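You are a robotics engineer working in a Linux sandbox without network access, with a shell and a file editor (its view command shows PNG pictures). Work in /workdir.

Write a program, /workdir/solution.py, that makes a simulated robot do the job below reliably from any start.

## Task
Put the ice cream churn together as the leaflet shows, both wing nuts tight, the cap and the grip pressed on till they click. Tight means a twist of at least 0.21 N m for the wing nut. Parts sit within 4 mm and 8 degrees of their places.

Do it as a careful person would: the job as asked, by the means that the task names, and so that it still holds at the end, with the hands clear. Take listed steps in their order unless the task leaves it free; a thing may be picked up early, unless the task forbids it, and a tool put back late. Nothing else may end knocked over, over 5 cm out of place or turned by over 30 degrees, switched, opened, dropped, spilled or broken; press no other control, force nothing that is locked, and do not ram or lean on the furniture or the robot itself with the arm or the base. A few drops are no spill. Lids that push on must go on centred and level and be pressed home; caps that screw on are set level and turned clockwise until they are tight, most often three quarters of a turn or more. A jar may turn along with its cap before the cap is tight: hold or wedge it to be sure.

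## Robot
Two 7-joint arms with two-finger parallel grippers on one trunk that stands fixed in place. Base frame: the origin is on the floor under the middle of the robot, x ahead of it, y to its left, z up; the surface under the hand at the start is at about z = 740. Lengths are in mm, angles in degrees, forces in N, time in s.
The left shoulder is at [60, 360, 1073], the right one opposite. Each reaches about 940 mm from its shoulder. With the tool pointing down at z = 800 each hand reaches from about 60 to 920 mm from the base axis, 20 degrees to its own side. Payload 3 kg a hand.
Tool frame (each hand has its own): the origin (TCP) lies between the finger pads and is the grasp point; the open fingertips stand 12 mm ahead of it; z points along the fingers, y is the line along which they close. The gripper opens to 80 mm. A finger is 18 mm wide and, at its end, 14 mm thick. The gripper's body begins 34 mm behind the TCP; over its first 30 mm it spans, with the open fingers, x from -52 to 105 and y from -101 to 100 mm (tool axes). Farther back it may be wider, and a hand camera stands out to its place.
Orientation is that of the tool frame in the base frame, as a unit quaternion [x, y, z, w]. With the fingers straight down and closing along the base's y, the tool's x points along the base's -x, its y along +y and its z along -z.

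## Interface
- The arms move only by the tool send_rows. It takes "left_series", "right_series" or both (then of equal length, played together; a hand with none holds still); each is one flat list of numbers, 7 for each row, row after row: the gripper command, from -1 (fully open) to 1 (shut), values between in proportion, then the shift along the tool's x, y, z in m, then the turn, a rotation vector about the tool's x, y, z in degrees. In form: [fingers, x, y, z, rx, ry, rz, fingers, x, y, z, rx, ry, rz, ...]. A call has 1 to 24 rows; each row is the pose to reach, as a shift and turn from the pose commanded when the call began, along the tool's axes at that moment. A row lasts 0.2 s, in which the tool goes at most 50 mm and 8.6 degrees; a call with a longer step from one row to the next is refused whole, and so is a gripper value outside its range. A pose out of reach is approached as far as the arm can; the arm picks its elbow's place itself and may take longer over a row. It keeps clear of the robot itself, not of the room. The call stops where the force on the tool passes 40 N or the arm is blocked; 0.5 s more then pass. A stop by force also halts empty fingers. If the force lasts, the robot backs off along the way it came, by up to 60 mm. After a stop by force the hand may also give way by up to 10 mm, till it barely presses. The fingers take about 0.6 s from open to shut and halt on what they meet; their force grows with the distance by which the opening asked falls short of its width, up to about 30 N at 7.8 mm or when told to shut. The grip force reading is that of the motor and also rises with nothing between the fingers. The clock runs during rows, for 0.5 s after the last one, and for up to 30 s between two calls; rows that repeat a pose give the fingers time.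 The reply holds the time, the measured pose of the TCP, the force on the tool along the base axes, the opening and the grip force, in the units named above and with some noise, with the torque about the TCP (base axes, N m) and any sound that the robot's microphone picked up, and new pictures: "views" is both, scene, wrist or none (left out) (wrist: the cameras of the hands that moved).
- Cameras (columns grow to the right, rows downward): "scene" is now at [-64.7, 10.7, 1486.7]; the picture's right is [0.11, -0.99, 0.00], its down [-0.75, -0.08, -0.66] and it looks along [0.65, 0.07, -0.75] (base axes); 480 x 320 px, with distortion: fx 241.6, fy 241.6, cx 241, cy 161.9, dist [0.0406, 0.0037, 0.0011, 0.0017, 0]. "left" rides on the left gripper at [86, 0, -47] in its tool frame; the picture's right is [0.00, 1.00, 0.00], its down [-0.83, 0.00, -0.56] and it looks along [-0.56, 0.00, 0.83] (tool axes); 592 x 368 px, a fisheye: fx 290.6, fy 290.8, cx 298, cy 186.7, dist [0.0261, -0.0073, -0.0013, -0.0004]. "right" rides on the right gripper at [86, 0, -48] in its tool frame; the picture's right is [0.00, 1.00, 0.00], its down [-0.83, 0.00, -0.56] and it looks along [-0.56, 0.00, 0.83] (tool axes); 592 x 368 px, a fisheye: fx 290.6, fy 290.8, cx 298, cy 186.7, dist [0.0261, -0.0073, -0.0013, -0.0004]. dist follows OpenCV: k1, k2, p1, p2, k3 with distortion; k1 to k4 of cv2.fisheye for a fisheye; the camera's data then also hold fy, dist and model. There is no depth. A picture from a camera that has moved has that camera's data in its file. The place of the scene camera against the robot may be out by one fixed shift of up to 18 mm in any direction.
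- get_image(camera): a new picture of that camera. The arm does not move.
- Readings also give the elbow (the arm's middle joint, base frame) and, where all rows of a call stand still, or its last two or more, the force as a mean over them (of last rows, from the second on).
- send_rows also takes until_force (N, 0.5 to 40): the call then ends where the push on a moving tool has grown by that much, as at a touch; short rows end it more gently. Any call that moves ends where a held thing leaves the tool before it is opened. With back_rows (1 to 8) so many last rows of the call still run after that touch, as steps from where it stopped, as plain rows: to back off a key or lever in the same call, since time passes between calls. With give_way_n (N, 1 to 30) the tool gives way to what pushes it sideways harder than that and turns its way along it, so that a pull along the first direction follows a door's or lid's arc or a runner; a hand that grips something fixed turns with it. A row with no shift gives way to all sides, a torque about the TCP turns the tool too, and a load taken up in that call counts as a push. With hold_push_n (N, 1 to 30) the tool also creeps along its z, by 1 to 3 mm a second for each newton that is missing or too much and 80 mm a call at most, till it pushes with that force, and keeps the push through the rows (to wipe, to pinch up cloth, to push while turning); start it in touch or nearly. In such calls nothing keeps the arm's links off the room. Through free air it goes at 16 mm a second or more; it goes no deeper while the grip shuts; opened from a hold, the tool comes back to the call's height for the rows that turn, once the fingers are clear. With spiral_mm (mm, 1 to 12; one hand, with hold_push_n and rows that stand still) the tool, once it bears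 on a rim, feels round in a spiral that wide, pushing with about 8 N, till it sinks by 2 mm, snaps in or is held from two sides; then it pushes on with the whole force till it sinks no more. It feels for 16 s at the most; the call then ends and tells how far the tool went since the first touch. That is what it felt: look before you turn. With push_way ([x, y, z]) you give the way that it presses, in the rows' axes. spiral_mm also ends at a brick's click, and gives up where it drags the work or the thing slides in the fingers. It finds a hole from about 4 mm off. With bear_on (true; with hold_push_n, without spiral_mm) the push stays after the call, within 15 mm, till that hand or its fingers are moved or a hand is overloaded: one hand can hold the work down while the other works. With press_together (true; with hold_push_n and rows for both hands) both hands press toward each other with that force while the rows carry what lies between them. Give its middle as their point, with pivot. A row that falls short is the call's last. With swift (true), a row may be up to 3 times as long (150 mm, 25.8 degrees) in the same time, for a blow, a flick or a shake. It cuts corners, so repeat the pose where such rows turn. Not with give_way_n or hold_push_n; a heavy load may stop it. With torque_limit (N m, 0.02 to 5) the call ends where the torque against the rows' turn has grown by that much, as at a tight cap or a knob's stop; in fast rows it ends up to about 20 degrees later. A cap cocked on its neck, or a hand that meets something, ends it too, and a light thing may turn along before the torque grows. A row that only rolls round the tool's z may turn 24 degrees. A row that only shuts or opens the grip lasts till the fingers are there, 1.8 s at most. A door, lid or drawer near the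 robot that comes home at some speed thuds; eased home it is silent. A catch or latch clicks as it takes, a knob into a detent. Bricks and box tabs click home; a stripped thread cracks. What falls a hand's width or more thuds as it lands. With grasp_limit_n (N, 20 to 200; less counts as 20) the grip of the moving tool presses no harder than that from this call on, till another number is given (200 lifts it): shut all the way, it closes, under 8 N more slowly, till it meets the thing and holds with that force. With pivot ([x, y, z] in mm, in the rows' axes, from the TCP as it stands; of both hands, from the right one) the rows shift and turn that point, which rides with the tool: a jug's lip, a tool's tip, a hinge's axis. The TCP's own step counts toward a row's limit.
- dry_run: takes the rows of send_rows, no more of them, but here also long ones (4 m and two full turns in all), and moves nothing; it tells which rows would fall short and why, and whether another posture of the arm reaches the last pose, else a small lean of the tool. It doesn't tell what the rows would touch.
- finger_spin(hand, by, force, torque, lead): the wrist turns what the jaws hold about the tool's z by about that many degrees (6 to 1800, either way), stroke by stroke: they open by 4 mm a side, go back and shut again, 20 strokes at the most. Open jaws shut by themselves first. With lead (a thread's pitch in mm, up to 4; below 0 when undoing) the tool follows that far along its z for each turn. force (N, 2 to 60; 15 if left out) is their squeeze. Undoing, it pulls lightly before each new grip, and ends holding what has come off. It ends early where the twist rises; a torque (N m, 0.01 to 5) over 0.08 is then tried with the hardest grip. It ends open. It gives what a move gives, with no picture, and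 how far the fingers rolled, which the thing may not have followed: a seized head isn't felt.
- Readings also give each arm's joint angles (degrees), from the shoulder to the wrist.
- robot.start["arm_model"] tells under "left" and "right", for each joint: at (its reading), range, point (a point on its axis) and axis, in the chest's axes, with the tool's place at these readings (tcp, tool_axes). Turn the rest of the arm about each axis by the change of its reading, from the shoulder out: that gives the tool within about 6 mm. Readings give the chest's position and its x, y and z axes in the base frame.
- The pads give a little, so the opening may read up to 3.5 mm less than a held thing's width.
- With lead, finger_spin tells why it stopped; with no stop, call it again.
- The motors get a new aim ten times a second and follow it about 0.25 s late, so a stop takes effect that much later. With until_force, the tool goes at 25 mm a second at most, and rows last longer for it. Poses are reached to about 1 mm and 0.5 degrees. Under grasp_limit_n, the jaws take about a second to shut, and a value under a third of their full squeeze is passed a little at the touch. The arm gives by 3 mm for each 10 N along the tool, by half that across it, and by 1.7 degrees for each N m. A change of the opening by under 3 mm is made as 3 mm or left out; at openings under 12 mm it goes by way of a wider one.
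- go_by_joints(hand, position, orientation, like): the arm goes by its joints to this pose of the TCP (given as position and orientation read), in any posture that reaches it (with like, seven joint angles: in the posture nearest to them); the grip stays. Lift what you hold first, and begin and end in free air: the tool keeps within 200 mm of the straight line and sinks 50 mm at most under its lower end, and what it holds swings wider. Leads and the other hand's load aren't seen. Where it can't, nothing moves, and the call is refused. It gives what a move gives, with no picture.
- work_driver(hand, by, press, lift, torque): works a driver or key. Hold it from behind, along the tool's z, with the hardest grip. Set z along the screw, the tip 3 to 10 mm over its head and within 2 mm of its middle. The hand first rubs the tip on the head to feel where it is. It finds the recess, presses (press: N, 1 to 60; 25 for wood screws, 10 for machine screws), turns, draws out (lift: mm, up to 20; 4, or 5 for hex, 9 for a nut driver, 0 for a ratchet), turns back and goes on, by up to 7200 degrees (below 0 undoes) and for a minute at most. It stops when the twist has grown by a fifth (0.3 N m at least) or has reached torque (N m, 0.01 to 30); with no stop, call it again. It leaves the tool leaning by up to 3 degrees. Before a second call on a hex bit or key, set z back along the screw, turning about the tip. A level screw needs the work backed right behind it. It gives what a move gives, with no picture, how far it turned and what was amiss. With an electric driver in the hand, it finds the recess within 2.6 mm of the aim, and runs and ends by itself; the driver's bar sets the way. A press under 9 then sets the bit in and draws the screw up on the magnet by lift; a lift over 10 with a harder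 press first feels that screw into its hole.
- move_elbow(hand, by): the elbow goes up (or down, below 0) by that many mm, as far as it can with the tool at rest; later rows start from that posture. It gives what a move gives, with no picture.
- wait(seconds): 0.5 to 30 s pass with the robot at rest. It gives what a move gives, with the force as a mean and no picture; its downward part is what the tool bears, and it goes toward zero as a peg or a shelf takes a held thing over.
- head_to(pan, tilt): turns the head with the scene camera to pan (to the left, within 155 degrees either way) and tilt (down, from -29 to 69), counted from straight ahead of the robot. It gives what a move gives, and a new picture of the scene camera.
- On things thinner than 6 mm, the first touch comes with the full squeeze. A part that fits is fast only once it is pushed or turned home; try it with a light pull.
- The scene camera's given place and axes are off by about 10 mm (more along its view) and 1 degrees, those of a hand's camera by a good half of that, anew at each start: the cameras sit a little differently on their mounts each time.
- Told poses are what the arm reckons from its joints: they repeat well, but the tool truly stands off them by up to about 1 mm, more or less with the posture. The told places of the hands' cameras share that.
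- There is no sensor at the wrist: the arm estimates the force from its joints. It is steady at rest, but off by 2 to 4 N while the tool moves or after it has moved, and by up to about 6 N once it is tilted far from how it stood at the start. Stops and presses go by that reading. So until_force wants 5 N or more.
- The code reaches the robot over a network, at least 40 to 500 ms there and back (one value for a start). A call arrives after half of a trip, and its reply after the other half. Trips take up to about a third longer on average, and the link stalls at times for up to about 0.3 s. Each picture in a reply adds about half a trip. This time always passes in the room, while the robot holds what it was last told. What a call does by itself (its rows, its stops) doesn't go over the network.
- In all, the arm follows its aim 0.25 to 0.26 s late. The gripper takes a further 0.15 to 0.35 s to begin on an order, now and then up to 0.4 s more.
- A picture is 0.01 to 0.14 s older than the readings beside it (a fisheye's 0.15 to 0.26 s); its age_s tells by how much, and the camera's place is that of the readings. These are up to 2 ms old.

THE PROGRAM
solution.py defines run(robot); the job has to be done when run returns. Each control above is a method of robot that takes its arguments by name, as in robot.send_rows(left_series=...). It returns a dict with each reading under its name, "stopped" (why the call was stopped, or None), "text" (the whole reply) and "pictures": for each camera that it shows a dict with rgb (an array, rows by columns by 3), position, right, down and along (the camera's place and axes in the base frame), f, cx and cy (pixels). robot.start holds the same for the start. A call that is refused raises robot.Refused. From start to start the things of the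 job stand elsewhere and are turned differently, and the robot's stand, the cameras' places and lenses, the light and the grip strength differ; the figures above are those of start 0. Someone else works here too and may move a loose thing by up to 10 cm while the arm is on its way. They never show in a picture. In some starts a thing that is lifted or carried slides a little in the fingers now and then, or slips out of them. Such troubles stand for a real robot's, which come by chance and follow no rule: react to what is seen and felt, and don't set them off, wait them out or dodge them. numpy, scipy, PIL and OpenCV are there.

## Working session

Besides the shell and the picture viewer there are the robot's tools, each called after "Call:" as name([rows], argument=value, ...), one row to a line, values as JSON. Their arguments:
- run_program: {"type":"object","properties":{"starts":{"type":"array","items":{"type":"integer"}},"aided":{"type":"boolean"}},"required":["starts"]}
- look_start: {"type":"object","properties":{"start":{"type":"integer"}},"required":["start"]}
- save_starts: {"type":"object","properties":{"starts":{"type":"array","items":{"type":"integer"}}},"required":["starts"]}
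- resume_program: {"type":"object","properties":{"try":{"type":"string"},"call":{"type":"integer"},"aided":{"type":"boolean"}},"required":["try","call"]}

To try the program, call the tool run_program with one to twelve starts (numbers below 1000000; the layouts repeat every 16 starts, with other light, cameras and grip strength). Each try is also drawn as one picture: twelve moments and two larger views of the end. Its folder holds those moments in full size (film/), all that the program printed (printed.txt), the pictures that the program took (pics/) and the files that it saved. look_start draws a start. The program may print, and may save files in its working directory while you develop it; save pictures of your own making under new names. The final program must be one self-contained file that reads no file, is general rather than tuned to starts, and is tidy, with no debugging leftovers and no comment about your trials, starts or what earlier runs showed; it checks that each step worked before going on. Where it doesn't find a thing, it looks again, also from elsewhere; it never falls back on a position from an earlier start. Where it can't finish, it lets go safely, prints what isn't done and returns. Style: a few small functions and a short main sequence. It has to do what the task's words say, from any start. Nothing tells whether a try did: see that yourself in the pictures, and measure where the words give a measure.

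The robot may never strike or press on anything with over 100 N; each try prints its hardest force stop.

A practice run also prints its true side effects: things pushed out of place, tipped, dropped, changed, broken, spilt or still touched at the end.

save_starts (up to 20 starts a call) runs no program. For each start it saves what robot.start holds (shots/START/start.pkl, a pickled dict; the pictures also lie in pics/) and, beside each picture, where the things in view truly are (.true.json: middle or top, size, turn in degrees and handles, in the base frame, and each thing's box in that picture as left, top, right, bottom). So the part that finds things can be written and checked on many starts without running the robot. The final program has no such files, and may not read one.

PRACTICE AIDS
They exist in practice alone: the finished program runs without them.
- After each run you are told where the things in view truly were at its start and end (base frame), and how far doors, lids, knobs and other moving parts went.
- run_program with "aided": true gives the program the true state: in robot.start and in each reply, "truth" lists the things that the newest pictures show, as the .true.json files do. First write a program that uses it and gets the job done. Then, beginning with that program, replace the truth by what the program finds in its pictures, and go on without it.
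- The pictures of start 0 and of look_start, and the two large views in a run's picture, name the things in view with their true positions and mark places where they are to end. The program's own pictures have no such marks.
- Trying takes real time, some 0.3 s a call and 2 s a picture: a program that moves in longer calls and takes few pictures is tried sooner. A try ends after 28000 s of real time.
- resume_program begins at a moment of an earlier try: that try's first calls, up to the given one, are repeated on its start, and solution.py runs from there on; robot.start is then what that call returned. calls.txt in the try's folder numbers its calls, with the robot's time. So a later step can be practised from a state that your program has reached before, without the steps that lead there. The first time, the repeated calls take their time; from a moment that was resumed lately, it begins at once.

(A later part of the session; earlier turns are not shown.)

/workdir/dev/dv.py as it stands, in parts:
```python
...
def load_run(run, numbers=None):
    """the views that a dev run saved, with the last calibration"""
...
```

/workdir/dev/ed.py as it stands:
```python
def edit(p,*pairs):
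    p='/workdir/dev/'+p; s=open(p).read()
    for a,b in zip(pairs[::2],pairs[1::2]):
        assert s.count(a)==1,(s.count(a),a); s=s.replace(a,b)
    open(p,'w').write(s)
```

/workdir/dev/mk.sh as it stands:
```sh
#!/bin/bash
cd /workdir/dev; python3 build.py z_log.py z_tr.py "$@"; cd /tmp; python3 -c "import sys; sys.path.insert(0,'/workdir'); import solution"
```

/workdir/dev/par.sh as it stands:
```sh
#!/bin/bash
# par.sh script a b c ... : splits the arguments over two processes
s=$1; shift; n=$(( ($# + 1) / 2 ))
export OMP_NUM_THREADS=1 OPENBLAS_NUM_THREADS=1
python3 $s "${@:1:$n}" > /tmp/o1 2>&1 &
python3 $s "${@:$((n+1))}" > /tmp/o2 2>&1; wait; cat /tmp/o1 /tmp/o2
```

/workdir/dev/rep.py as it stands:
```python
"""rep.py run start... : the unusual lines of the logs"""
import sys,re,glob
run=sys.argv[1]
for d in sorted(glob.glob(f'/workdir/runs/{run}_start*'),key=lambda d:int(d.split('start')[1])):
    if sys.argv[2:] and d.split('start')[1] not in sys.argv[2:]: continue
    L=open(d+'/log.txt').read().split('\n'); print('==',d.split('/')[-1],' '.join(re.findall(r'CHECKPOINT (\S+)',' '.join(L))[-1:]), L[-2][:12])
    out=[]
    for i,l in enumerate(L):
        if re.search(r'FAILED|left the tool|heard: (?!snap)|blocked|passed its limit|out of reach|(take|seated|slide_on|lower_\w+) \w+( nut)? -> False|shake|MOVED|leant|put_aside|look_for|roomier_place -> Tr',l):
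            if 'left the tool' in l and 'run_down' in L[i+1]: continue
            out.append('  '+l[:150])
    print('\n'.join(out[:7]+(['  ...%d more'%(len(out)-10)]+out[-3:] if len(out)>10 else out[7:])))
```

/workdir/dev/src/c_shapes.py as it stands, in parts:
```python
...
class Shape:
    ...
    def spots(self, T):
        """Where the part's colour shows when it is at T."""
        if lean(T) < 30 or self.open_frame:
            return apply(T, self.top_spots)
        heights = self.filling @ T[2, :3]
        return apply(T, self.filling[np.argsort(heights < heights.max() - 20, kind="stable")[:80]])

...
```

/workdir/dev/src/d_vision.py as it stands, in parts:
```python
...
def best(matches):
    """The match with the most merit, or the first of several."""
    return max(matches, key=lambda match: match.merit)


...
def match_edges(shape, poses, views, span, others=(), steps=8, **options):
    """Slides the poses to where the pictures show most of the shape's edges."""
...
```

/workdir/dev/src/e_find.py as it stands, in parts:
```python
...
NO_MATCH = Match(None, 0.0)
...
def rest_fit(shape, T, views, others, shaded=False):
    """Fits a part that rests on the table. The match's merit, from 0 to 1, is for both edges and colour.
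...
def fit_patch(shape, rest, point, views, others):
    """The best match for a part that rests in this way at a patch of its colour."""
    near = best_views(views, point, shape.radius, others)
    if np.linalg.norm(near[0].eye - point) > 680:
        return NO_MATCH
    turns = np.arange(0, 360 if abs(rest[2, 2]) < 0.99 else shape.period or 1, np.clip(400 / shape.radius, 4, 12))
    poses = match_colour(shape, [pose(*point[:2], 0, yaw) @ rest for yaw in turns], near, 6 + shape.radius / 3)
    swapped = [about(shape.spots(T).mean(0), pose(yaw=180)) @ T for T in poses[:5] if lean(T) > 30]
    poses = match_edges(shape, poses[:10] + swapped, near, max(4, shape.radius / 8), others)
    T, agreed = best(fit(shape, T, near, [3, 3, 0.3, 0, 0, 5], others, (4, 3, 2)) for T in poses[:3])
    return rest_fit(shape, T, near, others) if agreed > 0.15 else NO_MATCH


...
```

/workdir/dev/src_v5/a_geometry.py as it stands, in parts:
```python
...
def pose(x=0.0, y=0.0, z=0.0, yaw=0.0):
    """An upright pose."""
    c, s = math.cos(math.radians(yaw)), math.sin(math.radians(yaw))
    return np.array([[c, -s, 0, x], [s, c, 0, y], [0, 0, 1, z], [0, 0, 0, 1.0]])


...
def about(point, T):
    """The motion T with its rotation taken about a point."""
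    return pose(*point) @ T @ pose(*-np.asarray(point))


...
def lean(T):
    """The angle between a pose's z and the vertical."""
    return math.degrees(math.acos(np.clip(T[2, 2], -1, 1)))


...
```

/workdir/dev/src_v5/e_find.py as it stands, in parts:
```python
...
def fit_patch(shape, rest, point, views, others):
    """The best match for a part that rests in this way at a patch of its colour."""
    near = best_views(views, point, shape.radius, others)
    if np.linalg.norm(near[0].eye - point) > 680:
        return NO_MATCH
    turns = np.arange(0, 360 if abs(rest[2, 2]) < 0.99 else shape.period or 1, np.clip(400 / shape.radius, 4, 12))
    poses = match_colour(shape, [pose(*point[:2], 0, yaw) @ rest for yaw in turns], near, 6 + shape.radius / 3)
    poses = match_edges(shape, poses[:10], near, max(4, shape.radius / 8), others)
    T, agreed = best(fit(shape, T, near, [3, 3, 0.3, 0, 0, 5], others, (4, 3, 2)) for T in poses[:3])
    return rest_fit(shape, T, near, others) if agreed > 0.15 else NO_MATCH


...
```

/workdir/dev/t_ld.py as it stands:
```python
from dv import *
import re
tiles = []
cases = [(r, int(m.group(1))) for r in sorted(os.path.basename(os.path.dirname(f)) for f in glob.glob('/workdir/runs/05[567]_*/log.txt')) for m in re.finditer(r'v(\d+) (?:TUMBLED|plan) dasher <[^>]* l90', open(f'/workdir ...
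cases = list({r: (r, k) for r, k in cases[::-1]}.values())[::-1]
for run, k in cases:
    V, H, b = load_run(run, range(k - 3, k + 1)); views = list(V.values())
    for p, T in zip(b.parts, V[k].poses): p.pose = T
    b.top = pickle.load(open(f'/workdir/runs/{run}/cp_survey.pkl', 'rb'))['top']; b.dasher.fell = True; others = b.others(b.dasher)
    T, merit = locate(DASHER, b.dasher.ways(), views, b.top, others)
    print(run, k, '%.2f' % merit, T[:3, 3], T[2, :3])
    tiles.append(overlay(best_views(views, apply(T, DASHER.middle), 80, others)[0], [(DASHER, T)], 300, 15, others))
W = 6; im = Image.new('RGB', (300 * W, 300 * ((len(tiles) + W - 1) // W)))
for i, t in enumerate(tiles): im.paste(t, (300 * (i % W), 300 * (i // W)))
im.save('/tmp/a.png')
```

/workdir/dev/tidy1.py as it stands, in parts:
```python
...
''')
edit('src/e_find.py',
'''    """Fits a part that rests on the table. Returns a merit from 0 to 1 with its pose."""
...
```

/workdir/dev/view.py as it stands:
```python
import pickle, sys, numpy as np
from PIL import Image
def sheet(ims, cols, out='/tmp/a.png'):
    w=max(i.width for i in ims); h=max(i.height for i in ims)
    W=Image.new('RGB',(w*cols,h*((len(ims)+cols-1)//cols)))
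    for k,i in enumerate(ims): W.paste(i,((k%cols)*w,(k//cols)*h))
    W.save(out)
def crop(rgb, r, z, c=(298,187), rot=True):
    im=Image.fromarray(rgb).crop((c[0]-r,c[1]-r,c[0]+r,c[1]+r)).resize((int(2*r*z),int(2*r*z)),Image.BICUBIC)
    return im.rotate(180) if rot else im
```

View /tmp/a.png

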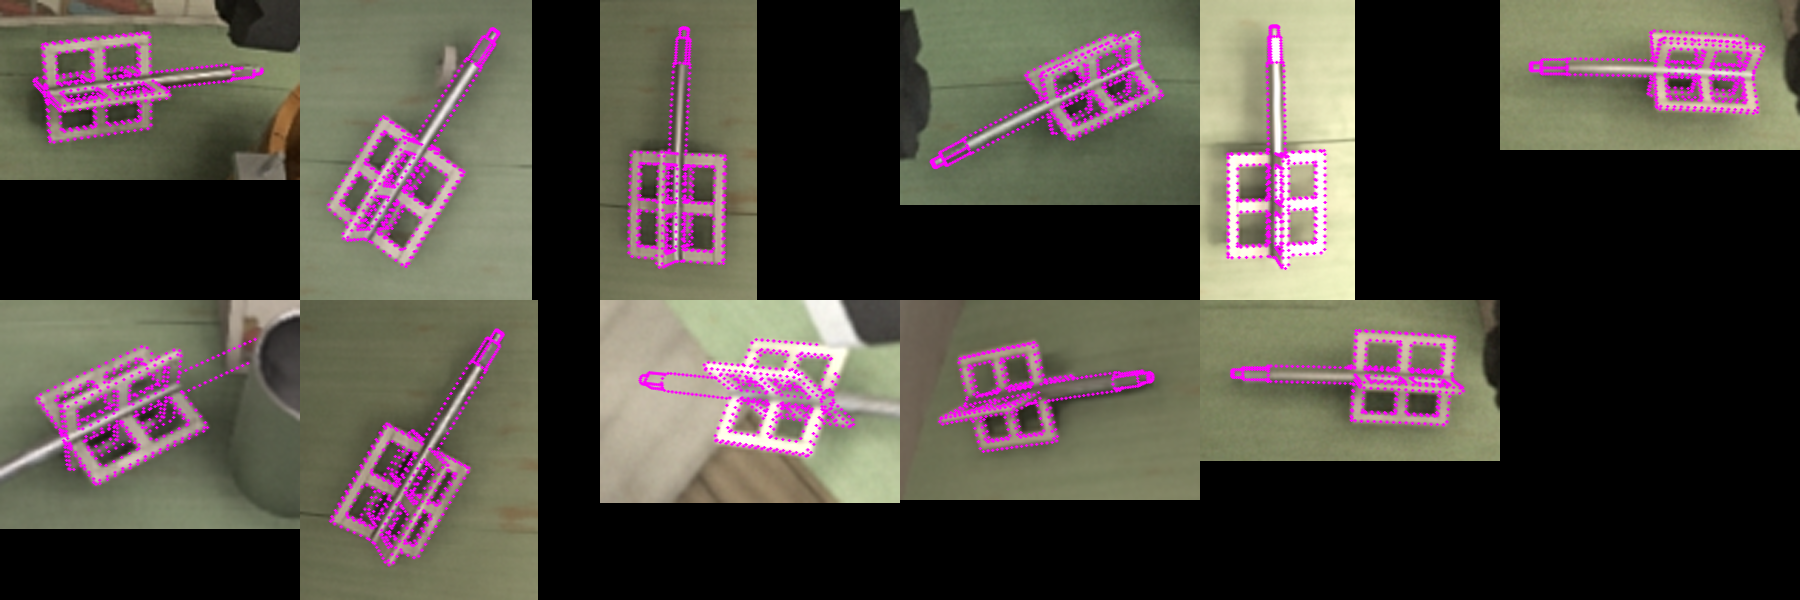

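```bash
cd /workdir/dev && cat > /tmp/p.py <<'E'
import sys; sys.path.insert(0, '/workdir/dev')
from ed import edit
edit('src/e_find.py', '''    swapped = [about(shape.spots(T).mean(0), pose(yaw=180)) @ T for T in poses[:5] if lean(T) > 30]
    poses = match_edges(shape, poses[:10] + swapped, near, max(4, shape.radius / 8), others)
''', '''    poses = match_edges(shape, poses[:10], near, max(4, shape.radius / 8), others)
''', '''    return rest_fit(shape, T, near, others) if agreed > 0.15 else NO_MATCH
''', '''    either_way = [T, about(shape.spots(T).mean(0), pose(yaw=180)) @ T] if shape.open_frame else [T]
    return best(rest_fit(shape, T, near, others) for T in either_way) if agreed > 0.15 else NO_MATCH
''')
E
python3 /tmp/p.py; sed -i "s/    print(run, k, '%.2f' % merit, T\[:3, 3\], T\[2, :3\])/    near = best_views(views, DASHER.spots(T).mean(0), DASHER.radius, others); print(run, k, '%.2f' % merit, T[:3, 3], T[2, :3], 'other way %.2f' % rest_fit(DASHER, about(DASHER.spots(T).mean(0), pose(yaw=180)) @ T, near, others).merit)/" t_ld.py; python3 t_ld.py
```

```text
055_start97 46 0.83 [728.47 285.66 765.81] [ 0.71  0.71 -0.  ] other way 0.73
056_start0 54 0.77 [486.98 528.2  775.88] [-0.  1. -0.] other way 0.71
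056_start2 22 0.83 [438.08 475.36 776.3 ] [ 0.  1. -0.] other way 0.75
056_start3 54 0.76 [849.3  352.76 774.96] [ 0.  1. -0.] other way 0.72
056_start4 55 0.81 [390.36 284.16 775.64] [ 0.  1. -0.] other way 0.76
056_start6 27 0.73 [792.36 200.13 776.07] [ 0.  1. -0.] other way 0.71
057_start0 27 0.77 [760.87 377.14 774.77] [0. 1. 0.] other way 0.76
057_start2 21 0.81 [458.13 532.19 767.5 ] [ 0.71  0.71 -0.  ] other way 0.73
057_start3 32 0.79 [351.74 165.39 777.03] [-0.  1. -0.] other way 0.81
057_start4 25 0.76 [769.59 591.55 767.09] [ 0.71  0.71 -0.  ] other way 0.72
057_start6 21 0.78 [787.23 199.38 767.97] [ 0.71  0.71 -0.  ] other way 0.78
```

```bash
cd /workdir/dev && python3 lint.py; cp -r src src_v6; ./mk.sh; LEVEL=0 ./par.sh t_bright.py 052_start80 052_start81 052_start82 052_start84 052_start85 052_start86 052_start87 052_start88
```

```text
long fit 28
2039 lines []
052_start80 right top 1.00 []
052_start81 left top 1.00 []
052_start82 right top 1.00 []
052_start84 right top 1.00 ['wing nut WRONG']
052_start85 right top 1.00 []
052_start86 right top 1.00 []
052_start87 right top 1.00 []
052_start88 right top 1.00 []
```

Call:
run_program(starts=[97,101,102,103,104,106,107,108,109,110,111,112])

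```text
start 97: the program ran to its end; ended at 1693 s after 1043 calls; force stops 0; side effects: none; picture: runs/058_start97/film.png
truly, at the start (base frame, mm): churn tub middle [626.0, 102.0, 822.0], turned -90.0 degrees; cream can middle [689.0, 321.0, 792.0], turned -168.0 degrees; churn dasher middle [775.0, 468.0, 824.0], turned -63.0 degrees; can lid middle [525.0, 304.0, 752.0], turned 95.0 degrees; churn yoke middle [502.0, -129.0, 746.0], turned -45.0 degrees; bearing bush middle [475.0, 156.0, 750.0], turned -13.0 degrees; churn crank middle [614.0, -287.0, 759.0], turned -11.0 degrees; wing nut middle [766.0, -139.0, 746.0], turned 83.0 degrees; wing nut middle [715.0, -74.0, 746.0], turned 106.0 degrees; shaft cap middle [727.0, -225.0, 748.0], turned -30.0 degrees; crank grip middle [870.0, -275.0, 752.0], turned 155.0 degrees
truly, at the end (base frame, mm): churn tub middle [633.0, 93.0, 822.0], turned -106.0 degrees; cream can middle [634.0, 94.0, 806.0], turned 179.0 degrees; can lid middle [635.0, 94.0, 865.0], turned 81.0 degrees; churn yoke middle [634.0, 93.0, 886.0], turned -106.0 degrees; bearing bush middle [635.0, 94.0, 890.0], turned -32.0 degrees; churn crank middle [627.0, 67.0, 918.0], turned -108.0 degrees; wing nut middle [607.0, 2.0, 902.0], turned -8.0 degrees; wing nut middle [659.0, 185.0, 902.0], turned -155.0 degrees; shaft cap middle [635.0, 94.0, 927.0], turned -11.0 degrees; crank grip middle [617.0, 38.0, 927.0], turned 62.0 degrees

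start 101: the program ran to its end; ended at 1379 s after 628 calls; force stops 0; side effects: none; picture: runs/058_start101/film.png
truly, at the start (base frame, mm): churn tub middle [560.0, 68.0, 822.0], turned -88.0 degrees; cream can middle [748.0, 197.0, 792.0], turned -3.0 degrees; churn dasher middle [867.0, 331.0, 824.0], turned -150.0 degrees; can lid middle [490.0, 276.0, 752.0], turned 122.0 degrees; churn yoke middle [788.0, -437.0, 746.0], turned -12.0 degrees; bearing bush middle [787.0, -29.0, 750.0], turned 160.0 degrees; churn crank middle [761.0, -174.0, 759.0], turned 87.0 degrees; wing nut middle [704.0, 86.0, 746.0], turned 6.0 degrees; wing nut middle [544.0, -86.0, 746.0], turned 0.0 degrees; shaft cap middle [825.0, -256.0, 748.0], turned 11.0 degrees; crank grip middle [720.0, -274.0, 752.0], turned 37.0 degrees; leaflet middle [957.0, 6.0, 873.0], turned -88.0 degrees
truly, at the end (base frame, mm): churn tub middle [561.0, 65.0, 822.0], turned -90.0 degrees; cream can middle [561.0, 66.0, 806.0], turned -67.0 degrees; churn dasher middle [562.0, 67.0, 842.0], turned -90.0 degrees; can lid middle [561.0, 67.0, 865.0], turned 88.0 degrees; churn yoke middle [562.0, 65.0, 886.0], turned 90.0 degrees; bearing bush middle [562.0, 66.0, 890.0], turned -140.0 degrees; churn crank middle [562.0, 38.0, 918.0], turned -90.0 degrees; wing nut middle [561.0, -30.0, 902.0], turned 8.0 degrees; wing nut middle [562.0, 160.0, 902.0], turned -48.0 degrees; shaft cap middle [562.0, 66.0, 927.0], turned 23.0 degrees; crank grip middle [562.0, 8.0, 927.0], turned -30.0 degrees

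start 102: the program ran to its end; ended at 1757 s after 819 calls; force stops 0; side effects: none; picture: runs/058_start102/film.png
truly, at the start (base frame, mm): churn tub middle [624.0, -81.0, 822.0], turned -90.0 degrees; cream can middle [609.0, 250.0, 792.0], turned -107.0 degrees; churn dasher middle [840.0, 272.0, 824.0], turned -176.0 degrees; can lid middle [574.0, 378.0, 752.0], turned 38.0 degrees; churn yoke middle [426.0, -297.0, 746.0], turned -131.0 degrees; bearing bush middle [531.0, 140.0, 750.0], turned -84.0 degrees; churn crank middle [621.0, -242.0, 759.0], turned -152.0 degrees; wing nut middle [432.0, 98.0, 746.0], turned 45.0 degrees; wing nut middle [698.0, -266.0, 746.0], turned 63.0 degrees; shaft cap middle [503.0, 3.0, 748.0], turned 18.0 degrees; crank grip middle [733.0, -395.0, 752.0], turned 5.0 degrees
truly, at the end (base frame, mm): churn tub middle [624.0, -82.0, 822.0], turned -100.0 degrees; cream can middle [626.0, -82.0, 806.0], turned -52.0 degrees; can lid middle [626.0, -82.0, 865.0], turned -29.0 degrees; churn yoke middle [625.0, -82.0, 886.0], turned -100.0 degrees; bearing bush middle [625.0, -82.0, 890.0], turned -157.0 degrees; churn crank middle [620.0, -110.0, 919.0], turned -100.0 degrees; wing nut middle [640.0, 11.0, 902.0], turned 85.0 degrees; wing nut middle [608.0, -176.0, 902.0], turned -93.0 degrees; shaft cap middle [625.0, -82.0, 927.0], turned 13.0 degrees; crank grip middle [615.0, -139.0, 927.0], turned 90.0 degrees

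start 103: the program ran to its end; ended at 1409 s after 672 calls; force stops 0; side effects: none; picture: runs/058_start103/film.png
truly, at the start (base frame, mm): churn tub middle [560.0, 122.0, 822.0], turned -177.0 degrees; cream can middle [700.0, 349.0, 792.0], turned 118.0 degrees; churn dasher middle [705.0, 480.0, 824.0], turned 21.0 degrees; can lid middle [355.0, 263.0, 752.0], turned -59.0 degrees; churn yoke middle [612.0, -139.0, 746.0], turned 173.0 degrees; bearing bush middle [444.0, 504.0, 750.0], turned -44.0 degrees; churn crank middle [369.0, 109.0, 759.0], turned -45.0 degrees; wing nut middle [771.0, -240.0, 746.0], turned 78.0 degrees; wing nut middle [657.0, -246.0, 746.0], turned -44.0 degrees; shaft cap middle [760.0, -72.0, 748.0], turned -19.0 degrees; crank grip middle [531.0, -19.0, 752.0], turned 3.0 degrees
truly, at the end (base frame, mm): churn tub middle [561.0, 125.0, 822.0], turned -176.0 degrees; cream can middle [562.0, 125.0, 806.0], turned 131.0 degrees; can lid middle [562.0, 126.0, 865.0], turned -85.0 degrees; churn yoke middle [561.0, 125.0, 886.0], turned -176.0 degrees; bearing bush middle [562.0, 125.0, 890.0], turned -104.0 degrees; churn crank middle [534.0, 123.0, 919.0], turned -176.0 degrees; wing nut middle [466.0, 118.0, 902.0], turned -165.0 degrees; wing nut middle [656.0, 132.0, 902.0], turned 36.0 degrees; shaft cap middle [562.0, 125.0, 927.0], turned 43.0 degrees; crank grip middle [504.0, 120.0, 927.0], turned 25.0 degrees

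start 104: the program ran to its end; ended at 1588 s after 719 calls; force stops 0; side effects: none; picture: runs/058_start104/film.png
truly, at the start (base frame, mm): churn tub middle [620.0, 97.0, 822.0], turned -21.0 degrees; cream can middle [583.0, 334.0, 792.0], turned 68.0 degrees; churn dasher middle [361.0, 236.0, 824.0], turned -21.0 degrees; can lid middle [789.0, 432.0, 752.0], turned -140.0 degrees; churn yoke middle [495.0, -103.0, 746.0], turned -164.0 degrees; bearing bush middle [385.0, 332.0, 750.0], turned -90.0 degrees; churn crank middle [554.0, -232.0, 759.0], turned 72.0 degrees; wing nut middle [445.0, 205.0, 746.0], turned 139.0 degrees; wing nut middle [664.0, -118.0, 746.0], turned -98.0 degrees; shaft cap middle [854.0, -246.0, 748.0], turned -28.0 degrees; crank grip middle [654.0, -180.0, 752.0], turned 36.0 degrees; leaflet middle [890.0, 114.0, 873.0], turned -85.0 degrees
truly, at the end (base frame, mm): churn tub middle [618.0, 93.0, 822.0], turned -11.0 degrees; cream can middle [617.0, 92.0, 806.0], turned 47.0 degrees; can lid middle [617.0, 93.0, 865.0], turned -144.0 degrees; churn yoke middle [617.0, 93.0, 886.0], turned 169.0 degrees; bearing bush middle [617.0, 93.0, 890.0], turned -105.0 degrees; churn crank middle [646.0, 88.0, 918.0], turned -9.0 degrees; wing nut middle [711.0, 75.0, 902.0], turned 119.0 degrees; wing nut middle [524.0, 110.0, 902.0], turned -99.0 degrees; shaft cap middle [618.0, 93.0, 928.0], turned 24.0 degrees; crank grip middle [676.0, 83.0, 926.0], turned -133.0 degrees

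start 106: the program ran to its end; ended at 2373 s after 920 calls; force stops 0; side effects: none; picture: runs/058_start106/film.png
truly, at the start (base frame, mm): churn tub middle [619.0, 113.0, 822.0], turned -81.0 degrees; cream can middle [779.0, 7.0, 792.0], turned 100.0 degrees; churn dasher middle [769.0, 345.0, 824.0], turned 71.0 degrees; can lid middle [456.0, 266.0, 752.0], turned 85.0 degrees; churn yoke middle [456.0, -108.0, 746.0], turned 95.0 degrees; bearing bush middle [800.0, 170.0, 750.0], turned 42.0 degrees; churn crank middle [463.0, 69.0, 759.0], turned -7.0 degrees; wing nut middle [671.0, -199.0, 746.0], turned 69.0 degrees; wing nut middle [558.0, -84.0, 746.0], turned -94.0 degrees; crank grip middle [810.0, -158.0, 752.0], turned 119.0 degrees
truly, at the end (base frame, mm): churn tub middle [615.0, 108.0, 822.0], turned -87.0 degrees; cream can middle [615.0, 108.0, 806.0], turned 40.0 degrees; churn dasher middle [615.0, 109.0, 842.0], turned -88.0 degrees; can lid middle [615.0, 109.0, 865.0], turned 51.0 degrees; churn yoke middle [615.0, 109.0, 886.0], turned 92.0 degrees; bearing bush middle [800.0, 170.0, 750.0], turned 42.0 degrees; churn crank middle [463.0, 69.0, 759.0], turned -7.0 degrees; wing nut middle [579.0, -209.0, 746.0], turned 84.0 degrees; wing nut middle [619.0, 14.0, 902.0], turned -169.0 degrees; shaft cap middle [747.0, 145.0, 748.0], turned 47.0 degrees; crank grip middle [810.0, -158.0, 752.0], turned 119.0 degrees
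Stopped: the wing nut was not found. Not done: wing nut, bush, crank, cap, grip

start 107: the program ran to its end; ended at 1974 s after 1045 calls; force stops 0; side effects: none; picture: runs/058_start107/film.png
truly, at the start (base frame, mm): churn tub middle [500.0, 122.0, 822.0], turned -4.0 degrees; cream can middle [585.0, 359.0, 792.0], turned -135.0 degrees; churn dasher middle [426.0, 281.0, 824.0], turned 160.0 degrees; can lid middle [419.0, 423.0, 752.0], turned -153.0 degrees; churn yoke middle [454.0, -241.0, 746.0], turned -142.0 degrees; bearing bush middle [513.0, -13.0, 750.0], turned -162.0 degrees; churn crank middle [672.0, -113.0, 759.0], turned 71.0 degrees; wing nut middle [604.0, -287.0, 746.0], turned 78.0 degrees; wing nut middle [680.0, 106.0, 746.0], turned 53.0 degrees; shaft cap middle [695.0, -41.0, 748.0], turned 49.0 degrees; crank grip middle [595.0, -97.0, 752.0], turned 167.0 degrees
truly, at the end (base frame, mm): churn tub middle [471.0, 120.0, 822.0], turned -18.0 degrees; cream can middle [471.0, 119.0, 806.0], turned 178.0 degrees; can lid middle [471.0, 120.0, 865.0], turned 128.0 degrees; churn yoke middle [472.0, 119.0, 886.0], turned -19.0 degrees; bearing bush middle [471.0, 120.0, 890.0], turned -180.0 degrees; churn crank middle [497.0, 111.0, 918.0], turned -18.0 degrees; wing nut middle [381.0, 150.0, 902.0], turned -38.0 degrees; wing nut middle [561.0, 90.0, 902.0], turned -160.0 degrees; shaft cap middle [470.0, 120.0, 927.0], turned 74.0 degrees; crank grip middle [526.0, 102.0, 927.0], turned 44.0 degrees

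start 108: the program ran to its end; ended at 1785 s after 676 calls; force stops 2, the hardest at 40 N; side effects: none; picture: runs/058_start108/film.png
truly, at the start (base frame, mm): churn tub middle [671.0, 53.0, 822.0], turned -92.0 degrees; cream can middle [718.0, 271.0, 792.0], turned -116.0 degrees; churn dasher middle [714.0, 408.0, 824.0], turned 169.0 degrees; can lid middle [472.0, 338.0, 752.0], turned 79.0 degrees; churn yoke middle [817.0, -258.0, 746.0], turned -147.0 degrees; bearing bush middle [573.0, 245.0, 750.0], turned 95.0 degrees; churn crank middle [451.0, -120.0, 759.0], turned -13.0 degrees; wing nut middle [421.0, -49.0, 746.0], turned 9.0 degrees; wing nut middle [711.0, -107.0, 746.0], turned -39.0 degrees; shaft cap middle [594.0, -322.0, 748.0], turned -60.0 degrees; crank grip middle [545.0, -129.0, 752.0], turned 8.0 degrees
truly, at the end (base frame, mm): churn tub middle [687.0, -26.0, 822.0], turned -91.0 degrees; cream can middle [562.0, 127.0, 792.0], turned 23.0 degrees; churn dasher middle [714.0, 408.0, 824.0], turned 169.0 degrees; can lid middle [472.0, 338.0, 752.0], turned 79.0 degrees; churn yoke middle [817.0, -258.0, 746.0], turned -147.0 degrees; bearing bush middle [573.0, 245.0, 750.0], turned 95.0 degrees; churn crank middle [451.0, -120.0, 759.0], turned -13.0 degrees; wing nut middle [421.0, -49.0, 746.0], turned 9.0 degrees; wing nut middle [711.0, -108.0, 746.0], turned -38.0 degrees; shaft cap middle [594.0, -322.0, 748.0], turned -60.0 degrees; crank grip middle [545.0, -129.0, 752.0], turned 8.0 degrees
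Stopped: the can could not be taken. Not done: can, dasher, lid, yoke, wing nut, wing nut, bush, crank, cap, grip

start 109: the program ran to its end; ended at 1926 s after 921 calls; force stops 0; side effects: none; picture: runs/058_start109/film.png
truly, at the start (base frame, mm): churn tub middle [456.0, -152.0, 822.0], turned -99.0 degrees; cream can middle [630.0, -49.0, 792.0], turned -176.0 degrees; churn dasher middle [700.0, 299.0, 824.0], turned -126.0 degrees; can lid middle [456.0, 299.0, 752.0], turned 108.0 degrees; churn yoke middle [482.0, -420.0, 746.0], turned 176.0 degrees; bearing bush middle [431.0, 108.0, 750.0], turned 36.0 degrees; churn crank middle [737.0, -330.0, 759.0], turned 100.0 degrees; wing nut middle [753.0, 19.0, 746.0], turned -146.0 degrees; wing nut middle [556.0, -347.0, 746.0], turned -97.0 degrees; shaft cap middle [617.0, -247.0, 748.0], turned -72.0 degrees; crank grip middle [703.0, -461.0, 752.0], turned 161.0 degrees; leaflet middle [900.0, 4.0, 873.0], turned -93.0 degrees
truly, at the end (base frame, mm): churn tub middle [449.0, -139.0, 822.0], turned -121.0 degrees; cream can middle [450.0, -139.0, 806.0], turned 123.0 degrees; churn dasher middle [449.0, -139.0, 842.0], turned 149.0 degrees; can lid middle [449.0, -139.0, 865.0], turned 47.0 degrees; churn yoke middle [448.0, -140.0, 886.0], turned -121.0 degrees; bearing bush middle [448.0, -139.0, 890.0], turned 3.0 degrees; churn crank middle [435.0, -163.0, 918.0], turned -121.0 degrees; wing nut middle [400.0, -221.0, 902.0], turned -22.0 degrees; wing nut middle [497.0, -57.0, 902.0], turned -83.0 degrees; shaft cap middle [449.0, -139.0, 927.0], turned -45.0 degrees; crank grip middle [419.0, -189.0, 927.0], turned 149.0 degrees

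start 110: the program ran to its end; ended at 1579 s after 794 calls; force stops 0; side effects: none; picture: runs/058_start110/film.png
truly, at the start (base frame, mm): churn tub middle [441.0, 109.0, 822.0], turned -167.0 degrees; cream can middle [645.0, 164.0, 792.0], turned -133.0 degrees; churn dasher middle [677.0, 379.0, 824.0], turned 95.0 degrees; can lid middle [553.0, 323.0, 752.0], turned 11.0 degrees; churn yoke middle [620.0, -377.0, 746.0], turned -4.0 degrees; bearing bush middle [655.0, 273.0, 750.0], turned -118.0 degrees; churn crank middle [621.0, -230.0, 759.0], turned -40.0 degrees; wing nut middle [597.0, -80.0, 746.0], turned -166.0 degrees; wing nut middle [764.0, 144.0, 746.0], turned -139.0 degrees; shaft cap middle [690.0, -134.0, 748.0], turned 171.0 degrees; crank grip middle [520.0, -208.0, 752.0], turned 158.0 degrees
truly, at the end (base frame, mm): churn tub middle [448.0, 115.0, 822.0], turned -168.0 degrees; cream can middle [448.0, 117.0, 806.0], turned -140.0 degrees; can lid middle [448.0, 116.0, 865.0], turned -31.0 degrees; churn yoke middle [447.0, 116.0, 886.0], turned 12.0 degrees; bearing bush middle [448.0, 116.0, 890.0], turned -164.0 degrees; churn crank middle [421.0, 109.0, 918.0], turned -166.0 degrees; wing nut middle [355.0, 96.0, 902.0], turned 67.0 degrees; wing nut middle [541.0, 135.0, 902.0], turned 142.0 degrees; shaft cap middle [448.0, 116.0, 927.0], turned -146.0 degrees; crank grip middle [391.0, 102.0, 927.0], turned 74.0 degrees

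start 111: the program ran to its end; ended at 1249 s after 704 calls; force stops 0; side effects: none; picture: runs/058_start111/film.png
truly, at the start (base frame, mm): churn tub middle [621.0, 194.0, 822.0], turned -4.0 degrees; cream can middle [842.0, 360.0, 792.0], turned 92.0 degrees; churn dasher middle [877.0, 497.0, 824.0], turned 132.0 degrees; can lid middle [547.0, 382.0, 752.0], turned -169.0 degrees; churn yoke middle [436.0, 5.0, 746.0], turned -83.0 degrees; bearing bush middle [727.0, 322.0, 750.0], turned 165.0 degrees; churn crank middle [717.0, -146.0, 759.0], turned 130.0 degrees; wing nut middle [678.0, -254.0, 746.0], turned 133.0 degrees; wing nut middle [681.0, 25.0, 746.0], turned 40.0 degrees; shaft cap middle [586.0, 11.0, 748.0], turned 149.0 degrees; crank grip middle [682.0, -48.0, 752.0], turned 172.0 degrees
truly, at the end (base frame, mm): churn tub middle [617.0, 191.0, 822.0], turned -4.0 degrees; cream can middle [618.0, 192.0, 806.0], turned 21.0 degrees; can lid middle [617.0, 191.0, 865.0], turned 163.0 degrees; churn yoke middle [617.0, 190.0, 886.0], turned -4.0 degrees; bearing bush middle [617.0, 191.0, 890.0], turned 130.0 degrees; churn crank middle [645.0, 190.0, 918.0], turned -3.0 degrees; wing nut middle [522.0, 197.0, 902.0], turned -20.0 degrees; wing nut middle [712.0, 184.0, 902.0], turned 33.0 degrees; shaft cap middle [617.0, 191.0, 927.0], turned 175.0 degrees; crank grip middle [675.0, 188.0, 927.0], turned 89.0 degrees

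start 112: the program ran to its end; ended at 1246 s after 652 calls; force stops 0; side effects: none; picture: runs/058_start112/film.png
truly, at the start (base frame, mm): churn tub middle [581.0, 138.0, 822.0], turned -175.0 degrees; cream can middle [766.0, 237.0, 792.0], turned 77.0 degrees; churn dasher middle [804.0, 447.0, 824.0], turned 100.0 degrees; can lid middle [521.0, 292.0, 752.0], turned -179.0 degrees; churn yoke middle [448.0, -64.0, 746.0], turned 175.0 degrees; bearing bush middle [465.0, 409.0, 750.0], turned -143.0 degrees; churn crank middle [624.0, -41.0, 759.0], turned 174.0 degrees; wing nut middle [777.0, 139.0, 746.0], turned -74.0 degrees; wing nut middle [475.0, -147.0, 746.0], turned 52.0 degrees; shaft cap middle [664.0, -198.0, 748.0], turned 162.0 degrees; crank grip middle [757.0, -4.0, 752.0], turned -120.0 degrees
truly, at the end (base frame, mm): churn tub middle [578.0, 138.0, 822.0], turned -174.0 degrees; cream can middle [579.0, 138.0, 806.0], turned 55.0 degrees; can lid middle [579.0, 138.0, 865.0], turned 163.0 degrees; churn yoke middle [577.0, 138.0, 886.0], turned -173.0 degrees; bearing bush middle [578.0, 137.0, 890.0], turned 158.0 degrees; churn crank middle [550.0, 134.0, 919.0], turned -173.0 degrees; wing nut middle [483.0, 128.0, 902.0], turned 145.0 degrees; wing nut middle [672.0, 148.0, 902.0], turned 129.0 degrees; shaft cap middle [579.0, 137.0, 927.0], turned -160.0 degrees; crank grip middle [520.0, 131.0, 927.0], turned -161.0 degrees
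```

```bash
cd /workdir/dev; python3 rep.py 058 2>&1 | cut -c1-220 | head -60
```

```text
== 058_start97 grip7 1682 #1037 v
  484 #228 v74 slide_on FAILED the wing nut slid in the fingers
  484 #228 v74 place FAILED the wing nut slid in the fingers
  500 #235 v75 put_aside right -> None
== 058_start101 grip7 1368 #623 v1
  467 #182 v61 take wing nut -> False w 45.10
  505 #199 v66    > send_rows  left hand out of reach, approached as far as the arm can: row 8 (row 8: the arm is stretched; short by 2.0 mm and 6.0 deg
  508 #200 v66    > send_rows  left hand out of reach, approached as far as the arm can: row 1 (row 1: the arm is stretched; short by 2.0 mm and 4.0 deg
  509 #201 v66    > send_rows  left hand out of reach, approached as far as the arm can: row 4 (row 4: the arm is stretched; short by 12.0 mm and 0.0 de
== 058_start102 grip7 1747 #813 v2
  88 #35 v14 place FAILED the can could not be taken
  124 #40 v17 seated right -> False
  150 #50 v21 look_for -> None <608.6 249.6 740.4 y-1.9 l0.0>
  171 #56 v23 take can -> False w 15.80
  177 #58 v24 take can -> False w 15.80
  270 #100 v38    > send_rows in row 7 (left hand): the held thing left the tool  F [-0.9 -0.2 -0.6] z 952.10
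  274 #100 v38 sight FAILED the dasher slipped out of the fingers
  ...20 more
  1577 #731 v206 seated right -> False
  1606 #742 v210 look_for -> None <499.9 149.1 753.3 y-144.3 l90.0>
  1606 #743 v210    > send_rows  right hand out of reach, approached as far as the arm can: row 21 (row 21: the arm would meet the other arm; short by 6
== 058_start103 grip7 1398 #666 v1
  408 #169 v57 take wing nut -> False w 46.50
  429 #173 v58 take wing nut -> False w 46.50
== 058_start104 grip7 1577 #714 v1
  406 #169 v59    > send_rows in row 4 (left hand): the held thing left the tool  F [-2.6  0.3 -0.5] z 837.90
  409 #169 v59 set_down FAILED the wing nut slipped out of the fingers
  409 #169 v59 place FAILED the wing nut slipped out of the fingers
  419 #173 v61 seated left -> False
  441 #182 v65 look_for -> None <429.2 190.0 749.6 y-59.8 l100.0>
  530 #213 v74    > send_rows  right hand out of reach, approached as far as the arm can: row 7 (row 7: the arm is stretched; short by 4.0 mm and 4.0 de
  817 #360 v101    > send_rows in row 5 (left hand): the held thing left the tool  F [-1.4  0.7 -0.4] z 838.90
  ...4 more
  1444 #650 v169    > send_rows  left hand out of reach, approached as far as the arm can: row 13 (row 13: the arm is stretched; short by 2.0 mm and 3.0
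  1449 #651 v169    > send_rows  left hand out of reach, approached as far as the arm can: row 1 (row 1: the arm is stretched; short by 1.0 mm and 3.0 d
  1450 #652 v169    > send_rows  left hand out of reach, approached as far as the arm can: row 4 (row 4: the arm is stretched; short by 13.0 mm and 0.0 
== 058_start106 nut5 2365 #915 v2
  138 #50 v20    > send_rows  left hand out of reach, approached as far as the arm can: row 7 (row 7: the arm is stretched; short by 10.0 mm and 2.0 deg
  173 #65 v25    > send_rows  right hand out of reach, approached as far as the arm can: row 7 (row 7: the arm is stretched; short by 18.0 mm and 4.0 de
  193 #72 v27 find FAILED the yoke was not found
  317 #128 v46 lower_dasher FAILED the dasher slid in the fingers
  317 #128 v46 place FAILED the dasher slid in the fingers
  336 #135 v47 put_aside left -> None
  385 #154 v55    > send_rows  left hand out of reach, approached as far as the arm can: row 7 (row 7: the arm is stretched; short by 10.0 mm and 2.0 de
  ...55 more
  2345 #908 v294    > send_rows  right hand out of reach, approached as far as the arm can: row 7 (row 7: the arm is stretched; short by 16.0 mm and 3.0
  2365 #915 v296 find FAILED the wing nut was not found
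  2365 #915 v296 look_for FAILED the wing nut was not found
== 058_start107 grip7 1962 #1039 v
  175 #72 v27    > send_rows in row 3 (right hand): the held thing left the tool  F [-1.   0.  -1.3] z 963.90
  178 #72 v27 sight FAILED the dasher slipped out of the fingers
  178 #72 v27 place FAILED the dasher slipped out of the fingers
  197 #79 v30 seated left -> False
  219 #88 v34 look_for -> None <423.9 293.6 766.4 y-158.3 l90.0>
  443 #187 v65 sight FAILED the yoke slid in the fingers
  443 #187 v65 place FAILED the yoke slid in the fingers
  ...18 more
  1636 #879 v188 place FAILED the crank slid in the fingers
  1654 #886 v189 put_aside right -> None
  1756 #933 v204 take cap -> False w 80.10
```

```bash
cd /workdir/runs && wc -l 058_start108/log.txt; cut -c1-170 058_start108/log.txt | head -70
```

```text
331 058_start108/log.txt
66 #30 v13 find -> None
66 #30 v13 CHECKPOINT survey real 108
66 #30 v13 plan can <717.8 270.9 739.5 y-0.3 l0.0> (Tr(left yp[-32.  -0.] w3 goal<670.8 52.5 754.0 y-1.8 l0.0>) c4 True)
86 #34 v14 find_again can -> True <717.6 269.9 739.1 y-0.3 l0.0>
93 #38 v16 approach can -> True <717.5 269.9 739.9 y-0.3 l0.0>
94 #39 v16 shut 4.50
96 #41 v17 measure_load left -> 0.64 [-0.04, -37.47, 99.72, 0.17, -0.41, -30.0]
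96 #41 v17 take can -> True w 4.50
96 #42 v17    > send_rows in row 9 (left hand): the held thing left the tool  F [-0.8 -0.1  1.1] z 967.60
99 #42 v17 sight FAILED the can slipped out of the fingers
99 #42 v17 place FAILED the can slipped out of the fingers
108 #47 v20 inspect left can -> False <669.7 55.0 756.0 y-92.1 l1.2> tub <670.7 52.5 740.1 y-92.0 l0.0>
108 #47 v20 seated left -> False
128 #57 v24 find -> None
128 #57 v24 look_for -> None <817.1 -590.2 780.1 y89.9 l90.0>
128 #57 v24 plan can <817.1 -590.2 780.1 y89.9 l90.0> (None False)
128 #57 v24 place FAILED the can could not be taken
144 #63 v27 inspect left can -> False <670.0 55.1 753.0 y-92.0 l1.8> tub <670.8 52.6 739.9 y-92.0 l0.0>
144 #63 v27 seated left -> False
183 #81 v34    > send_rows  left hand out of reach, approached as far as the arm can: row 7 (row 7: the arm is stretched; short by 10.0 mm and 2.0 degrees) F [-0.7  1.7  
217 #96 v39    > send_rows  right hand out of reach, approached as far as the arm can: row 7 (row 7: the arm is stretched; short by 10.0 mm and 2.0 degrees) F [-0.1  0.1 
236 #103 v41 find -> None
236 #103 v41 look_for -> None <706.0 171.2 779.3 y50.9 l90.0>
236 #103 v41 plan can <706.0 171.2 779.3 y50.9 l90.0> (None False)
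236 #103 v41 place FAILED the can could not be taken
253 #110 v44 inspect left can -> False <669.2 55.6 761.2 y-92.0 l1.9> tub <670.7 52.5 740.2 y-92.0 l0.0>
253 #110 v44 seated left -> False
273 #119 v48 find -> None
273 #119 v48 look_for -> None <422.3 -631.1 780.0 y89.8 l90.0>
273 #119 v48 plan can <422.3 -631.1 780.0 y89.8 l90.0> (Tr(right yp[90. 70.] w80 goal<648.0 -238.1 746.9 y-180.0 l10.0>) c225 False)
322 #139 v56    > send_rows  left hand out of reach, approached as far as the arm can: row 7 (row 7: the arm is stretched; short by 29.0 mm and 6.0 degrees) F [-1.6 -1.6 
358 #155 v61    > send_rows  right hand out of reach, approached as far as the arm can: row 7 (row 7: the arm is stretched; short by 16.0 mm and 3.0 degrees) F [-0.6 -1.1
377 #162 v63 find -> None
377 #162 v63 find_again can -> False <787.6 105.4 779.6 y-128.6 l90.0>
377 #162 v63 approach can -> False <787.6 105.4 779.6 y-128.6 l90.0>
377 #162 v63 take can -> False w 80.10
377 #162 v63 roomier_place can -> Tr(right yp[88.  0.] w24 goal<688.0 -28.0 740.0 y-92.0 l0.0>) c11
397 #167 v64 shut 24.00
405 #171 v65 drag_churn -> None <686.4 -26.6 740.3 y-91.3 l0.0>
405 #171 v65 make_room can -> True real 38
405 #171 v65 plan can <787.6 105.4 779.6 y-128.6 l90.0> (Tr(left yp[-150.  -80.] w80 goal<552.0 116.0 740.0 y120.0 l0.0>) c257 False)
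423 #174 v66 find_again can -> True <787.6 105.1 779.9 y-129.0 l90.0>
430 #178 v68 approach can -> True <787.6 105.1 780.4 y-128.9 l90.0>
432 #179 v68 shut 78.90
433 #180 v68 take can -> True w 78.90
442 #183 v69 measure_load left -> 0.43 [-92.55, -2.46, 26.41, -61.48, -62.85, 74.32]
450 #187 v69 set_down left -> None
450 #187 v69 plan can <552.0 116.0 740.0 y120.0 l0.0> (Tr(right yp[59.  0.] w3 goal<686.4 -26.6 754.3 y118.7 l0.0>) c4 True)
468 #193 v70 find_again can -> True <551.6 114.8 740.1 y120.0 l0.0>
472 #196 v71    > send_rows in row 2 (right hand): the force on the tool changed by as much as was asked  F [ 0.6 -0.6  1.1] z 857.50
476 #198 v72 approach can -> False <552.8 116.4 738.4 y120.0 l0.0>
476 #198 v72 take can -> False w 15.60
476 #198 v72 plan can <552.8 116.4 738.4 y120.0 l0.0> (Tr(right yp[59. -0.] w3 goal<686.4 -26.6 754.3 y148.7 l0.0>) c7 True)
479 #200 v73 find_again can -> True <553.5 117.0 738.2 y120.0 l0.0>
483 #203 v74    > send_rows in row 2 (right hand): the force on the tool changed by as much as was asked  F [-0.9  0.   2.4] z 857.30
488 #205 v75 approach can -> False <553.5 117.0 738.6 y120.0 l0.0>
488 #205 v75 take can -> False w 15.60
488 #205 v75 plan can <553.5 117.0 738.6 y120.0 l0.0> (Tr(right yp[59. -0.] w3 goal<686.4 -26.6 754.3 y88.7 l0.0>) c10 True)
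493 #208 v76 find_again can -> True <553.3 117.0 738.3 y120.0 l0.0>
497 #211 v77    > send_rows in row 2 (right hand): the force on the tool changed by as much as was asked  F [-0.2 -1.7  2.3] z 857.50
501 #213 v78 approach can -> False <553.3 117.1 738.3 y120.0 l0.0>
501 #213 v78 take can -> False w 15.60
501 #213 v78 plan can <553.3 117.1 738.3 y120.0 l0.0> (Tr(right yp[44.  0.] w3 goal<686.4 -26.6 754.3 y28.7 l0.0>) c11 True)
507 #216 v79 find_again can -> True <553.5 117.3 738.5 y120.0 l0.0>
511 #219 v80    > send_rows in row 2 (right hand): the force on the tool changed by as much as was asked  F [-0.9 -0.4  0.1] z 857.30
515 #221 v81 approach can -> False <553.5 117.2 738.8 y120.0 l0.0>
515 #221 v81 take can -> False w 15.60
515 #221 v81 plan can <553.5 117.2 738.8 y120.0 l0.0> (Tr(right yp[44. -0.] w3 goal<686.4 -26.6 754.3 y58.7 l0.0>) c11 True)
519 #223 v82 find_again can -> True <553.6 117.5 738.4 y120.0 l0.0>
523 #226 v83    > send_rows in row 2 (right hand): the force on the tool changed by as much as was asked  F [ 0.2 -0.7  1.4] z 857.30
```

```bash
cd /workdir/dev && cat > /tmp/t.py <<'E'
import sys; sys.path.insert(0, '/workdir/dev')
from dv import *
ks = [18, 21, 22, 23, 24, 63, 66, 68, 70]
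V, H, b = load_run('058_start108', ks)
im = Image.new('RGB', (592 * 3, 368 * 3))
for i, k in enumerate(ks): im.paste(Image.fromarray(V[k].rgb).rotate(180), (592 * (i % 3), 368 * (i // 3)))
im.save('/tmp/a.png')
E
python3 /tmp/t.py; grep -E "FAILED|find ->|look_for|plan|CHECK|take|put_aside|shut" ../runs/058_start106/log.txt | cut -c1-150 | sed -n 1,75p
```

```text
193 #72 v27 find FAILED the yoke was not found
193 #72 v27 CHECKPOINT survey real 281
193 #72 v27 plan can <779.4 7.5 739.2 y1.9 l0.0> (Tr(right yp[69.  0.] w3 goal<619.3 111.9 754.0 y-51.0 l0.0>) c12 True)
216 #80 v30 shut 4.80
218 #82 v31 take can -> True w 4.80
254 #101 v37 CHECKPOINT can4 real 377
254 #101 v37 plan dasher <769.9 347.7 739.7 y70.5 l0.0> (Tr(left yp[-81.   0.] w8 goal<619.3 111.8 758.4 y8.9 l0.0>) c5 True)
277 #110 v40 shut 7.80
279 #112 v41 take dasher -> True w 7.80
317 #128 v46 lower_dasher FAILED the dasher slid in the fingers
317 #128 v46 place FAILED the dasher slid in the fingers
336 #135 v47 put_aside left -> None
336 #135 v47 plan dasher <696.0 356.0 740.0 y68.6 l0.0> (Tr(left yp[-82.   0.] w8 goal<618.6 113.1 757.4 y7.8 l0.0>) c5 True)
440 #176 v62 find -> None
440 #176 v62 take dasher -> False w 79.90
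440 #176 v62 plan dasher <695.6 356.1 741.0 y-111.4 l0.0> (Tr(left yp[-82.   0.] w8 goal<618.6 113.1 757.4 y97.8 l0.0>) c16 True)
464 #184 v65 shut 7.80
466 #186 v66 take dasher -> True w 7.80
524 #214 v74 CHECKPOINT dasher9 real 789
524 #214 v74 plan lid <455.3 267.2 739.6 y-2.6 l0.0> (Tr(right yp[53.  0.] w26 goal<618.7 113.9 863.0 y-21.9 l0.0>) c10 True)
552 #224 v77 shut 25.20
554 #226 v78 take lid -> True w 25.20
598 #250 v84 CHECKPOINT lid1 real 900
712 #297 v101 find FAILED the yoke was not found
712 #297 v101 look_for FAILED the yoke was not found
746 #312 v108 find -> None
746 #312 v108 look_for -> None <456.1 -108.5 738.6 y95.0 l0.0>
746 #312 v108 plan yoke <456.1 -108.5 738.6 y95.0 l0.0> (Tr(left yp[-81.  -0.] w44 goal<619.0 113.6 879.6 y98.8 l0.0>) c39 True)
768 #322 v111 shut 43.90
770 #324 v112 take yoke -> True w 43.90
804 #342 v118 CHECKPOINT yoke2 real 1146
804 #342 v118 plan wing nut <662.2 -195.7 747.1 y68.0 l100.0> (Tr(right yp[-30. -50.] w33 goal<627.3 -171.4 742.7 y-120.0 l20.0>) c224 False)
827 #349 v120 take wing nut -> False w 45.90
827 #349 v120 plan wing nut <661.1 -196.2 747.2 y68.9 l100.0> (Tr(right yp[-30. -50.] w33 goal<627.3 -171.4 742.7 y-120.0 l20.0>) c374 False)
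844 #351 v121 find -> None
844 #351 v121 take wing nut -> False w 45.90
844 #351 v121 plan wing nut <567.4 -85.2 747.9 y-95.5 l100.0> (Tr(left yp[-60.   0.] w33 goal<618.2 -166.3 748.2 y30.0 l100.0>) c231 False)
890 #362 v124 shut 31.60
892 #364 v125 take wing nut -> True w 31.60
906 #370 v126 plan wing nut <618.2 -166.3 748.2 y30.0 l100.0> (Tr(right yp[-30. -50.] w33 goal<627.3 -171.4 742.7 y-120.0 l20.0>) c219 False)
935 #381 v129 shut 31.60
937 #383 v130 take wing nut -> True w 31.60
956 #391 v131 plan wing nut <627.3 -171.4 740.0 y-120.0 l0.0> (Tr(left yp[-51.   0.] w33 goal<633.7 19.6 891.8 y-141.1 l0.0>) c20 True)
980 #401 v134 shut 32.00
982 #403 v135 take wing nut -> True w 32.00
1022 #425 v140 shut 31.60
1033 #432 v141 shut 31.60
1044 #439 v142 shut 31.60
1056 #447 v143 shut 31.60
1066 #454 v144 shut 31.60
1078 #461 v145 shut 32.00
1089 #468 v146 shut 31.60
1101 #475 v147 shut 32.00
1111 #482 v148 shut 31.60
1122 #489 v149 shut 32.00
1133 #496 v150 shut 31.60
1144 #503 v151 shut 32.00
1152 #509 v152 shut 12.20
1163 #519 v153 CHECKPOINT nut5 real 1754
1163 #519 v153 plan wing nut <813.7 -171.6 740.2 y151.9 l0.0> (Tr(right yp[62. -0.] w33 goal<610.8 204.5 892.5 y152.4 l0.0>) c59 True)
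1205 #534 v158 find -> None
1205 #534 v158 take wing nut -> False w 79.60
1205 #534 v158 plan wing nut <807.2 -156.8 739.9 y84.2 l0.0> (Tr(right yp[62.  0.] w33 goal<610.8 204.5 892.5 y152.4 l0.0>) c65 True)
1213 #536 v159 find -> None
1213 #536 v159 take wing nut -> False w 45.60
1213 #536 v159 plan wing nut <863.1 -578.7 748.3 y71.4 l100.0> (None False)
1213 #536 v159 place FAILED the wing nut could not be taken
1249 #550 v165 find -> None
1249 #550 v165 look_for -> None <807.5 -156.7 739.5 y82.7 l0.0>
1249 #550 v165 plan wing nut <807.5 -156.7 739.5 y82.7 l0.0> (Tr(right yp[63. -0.] w33 goal<610.7 203.8 890.6 y-27.3 l0.0>) c112 True)
1294 #565 v170 find -> None
1294 #565 v170 take wing nut -> False w 79.60
1294 #565 v170 plan wing nut <815.4 -166.9 739.8 y66.8 l0.0> (Tr(right yp[120.  30.] w33 goal<625.8 -170.8 740.0 y-150.0 l0.0>) c245 False)
1332 #578 v175 find -> None
1332 #578 v175 take wing nut -> False w 79.60
```

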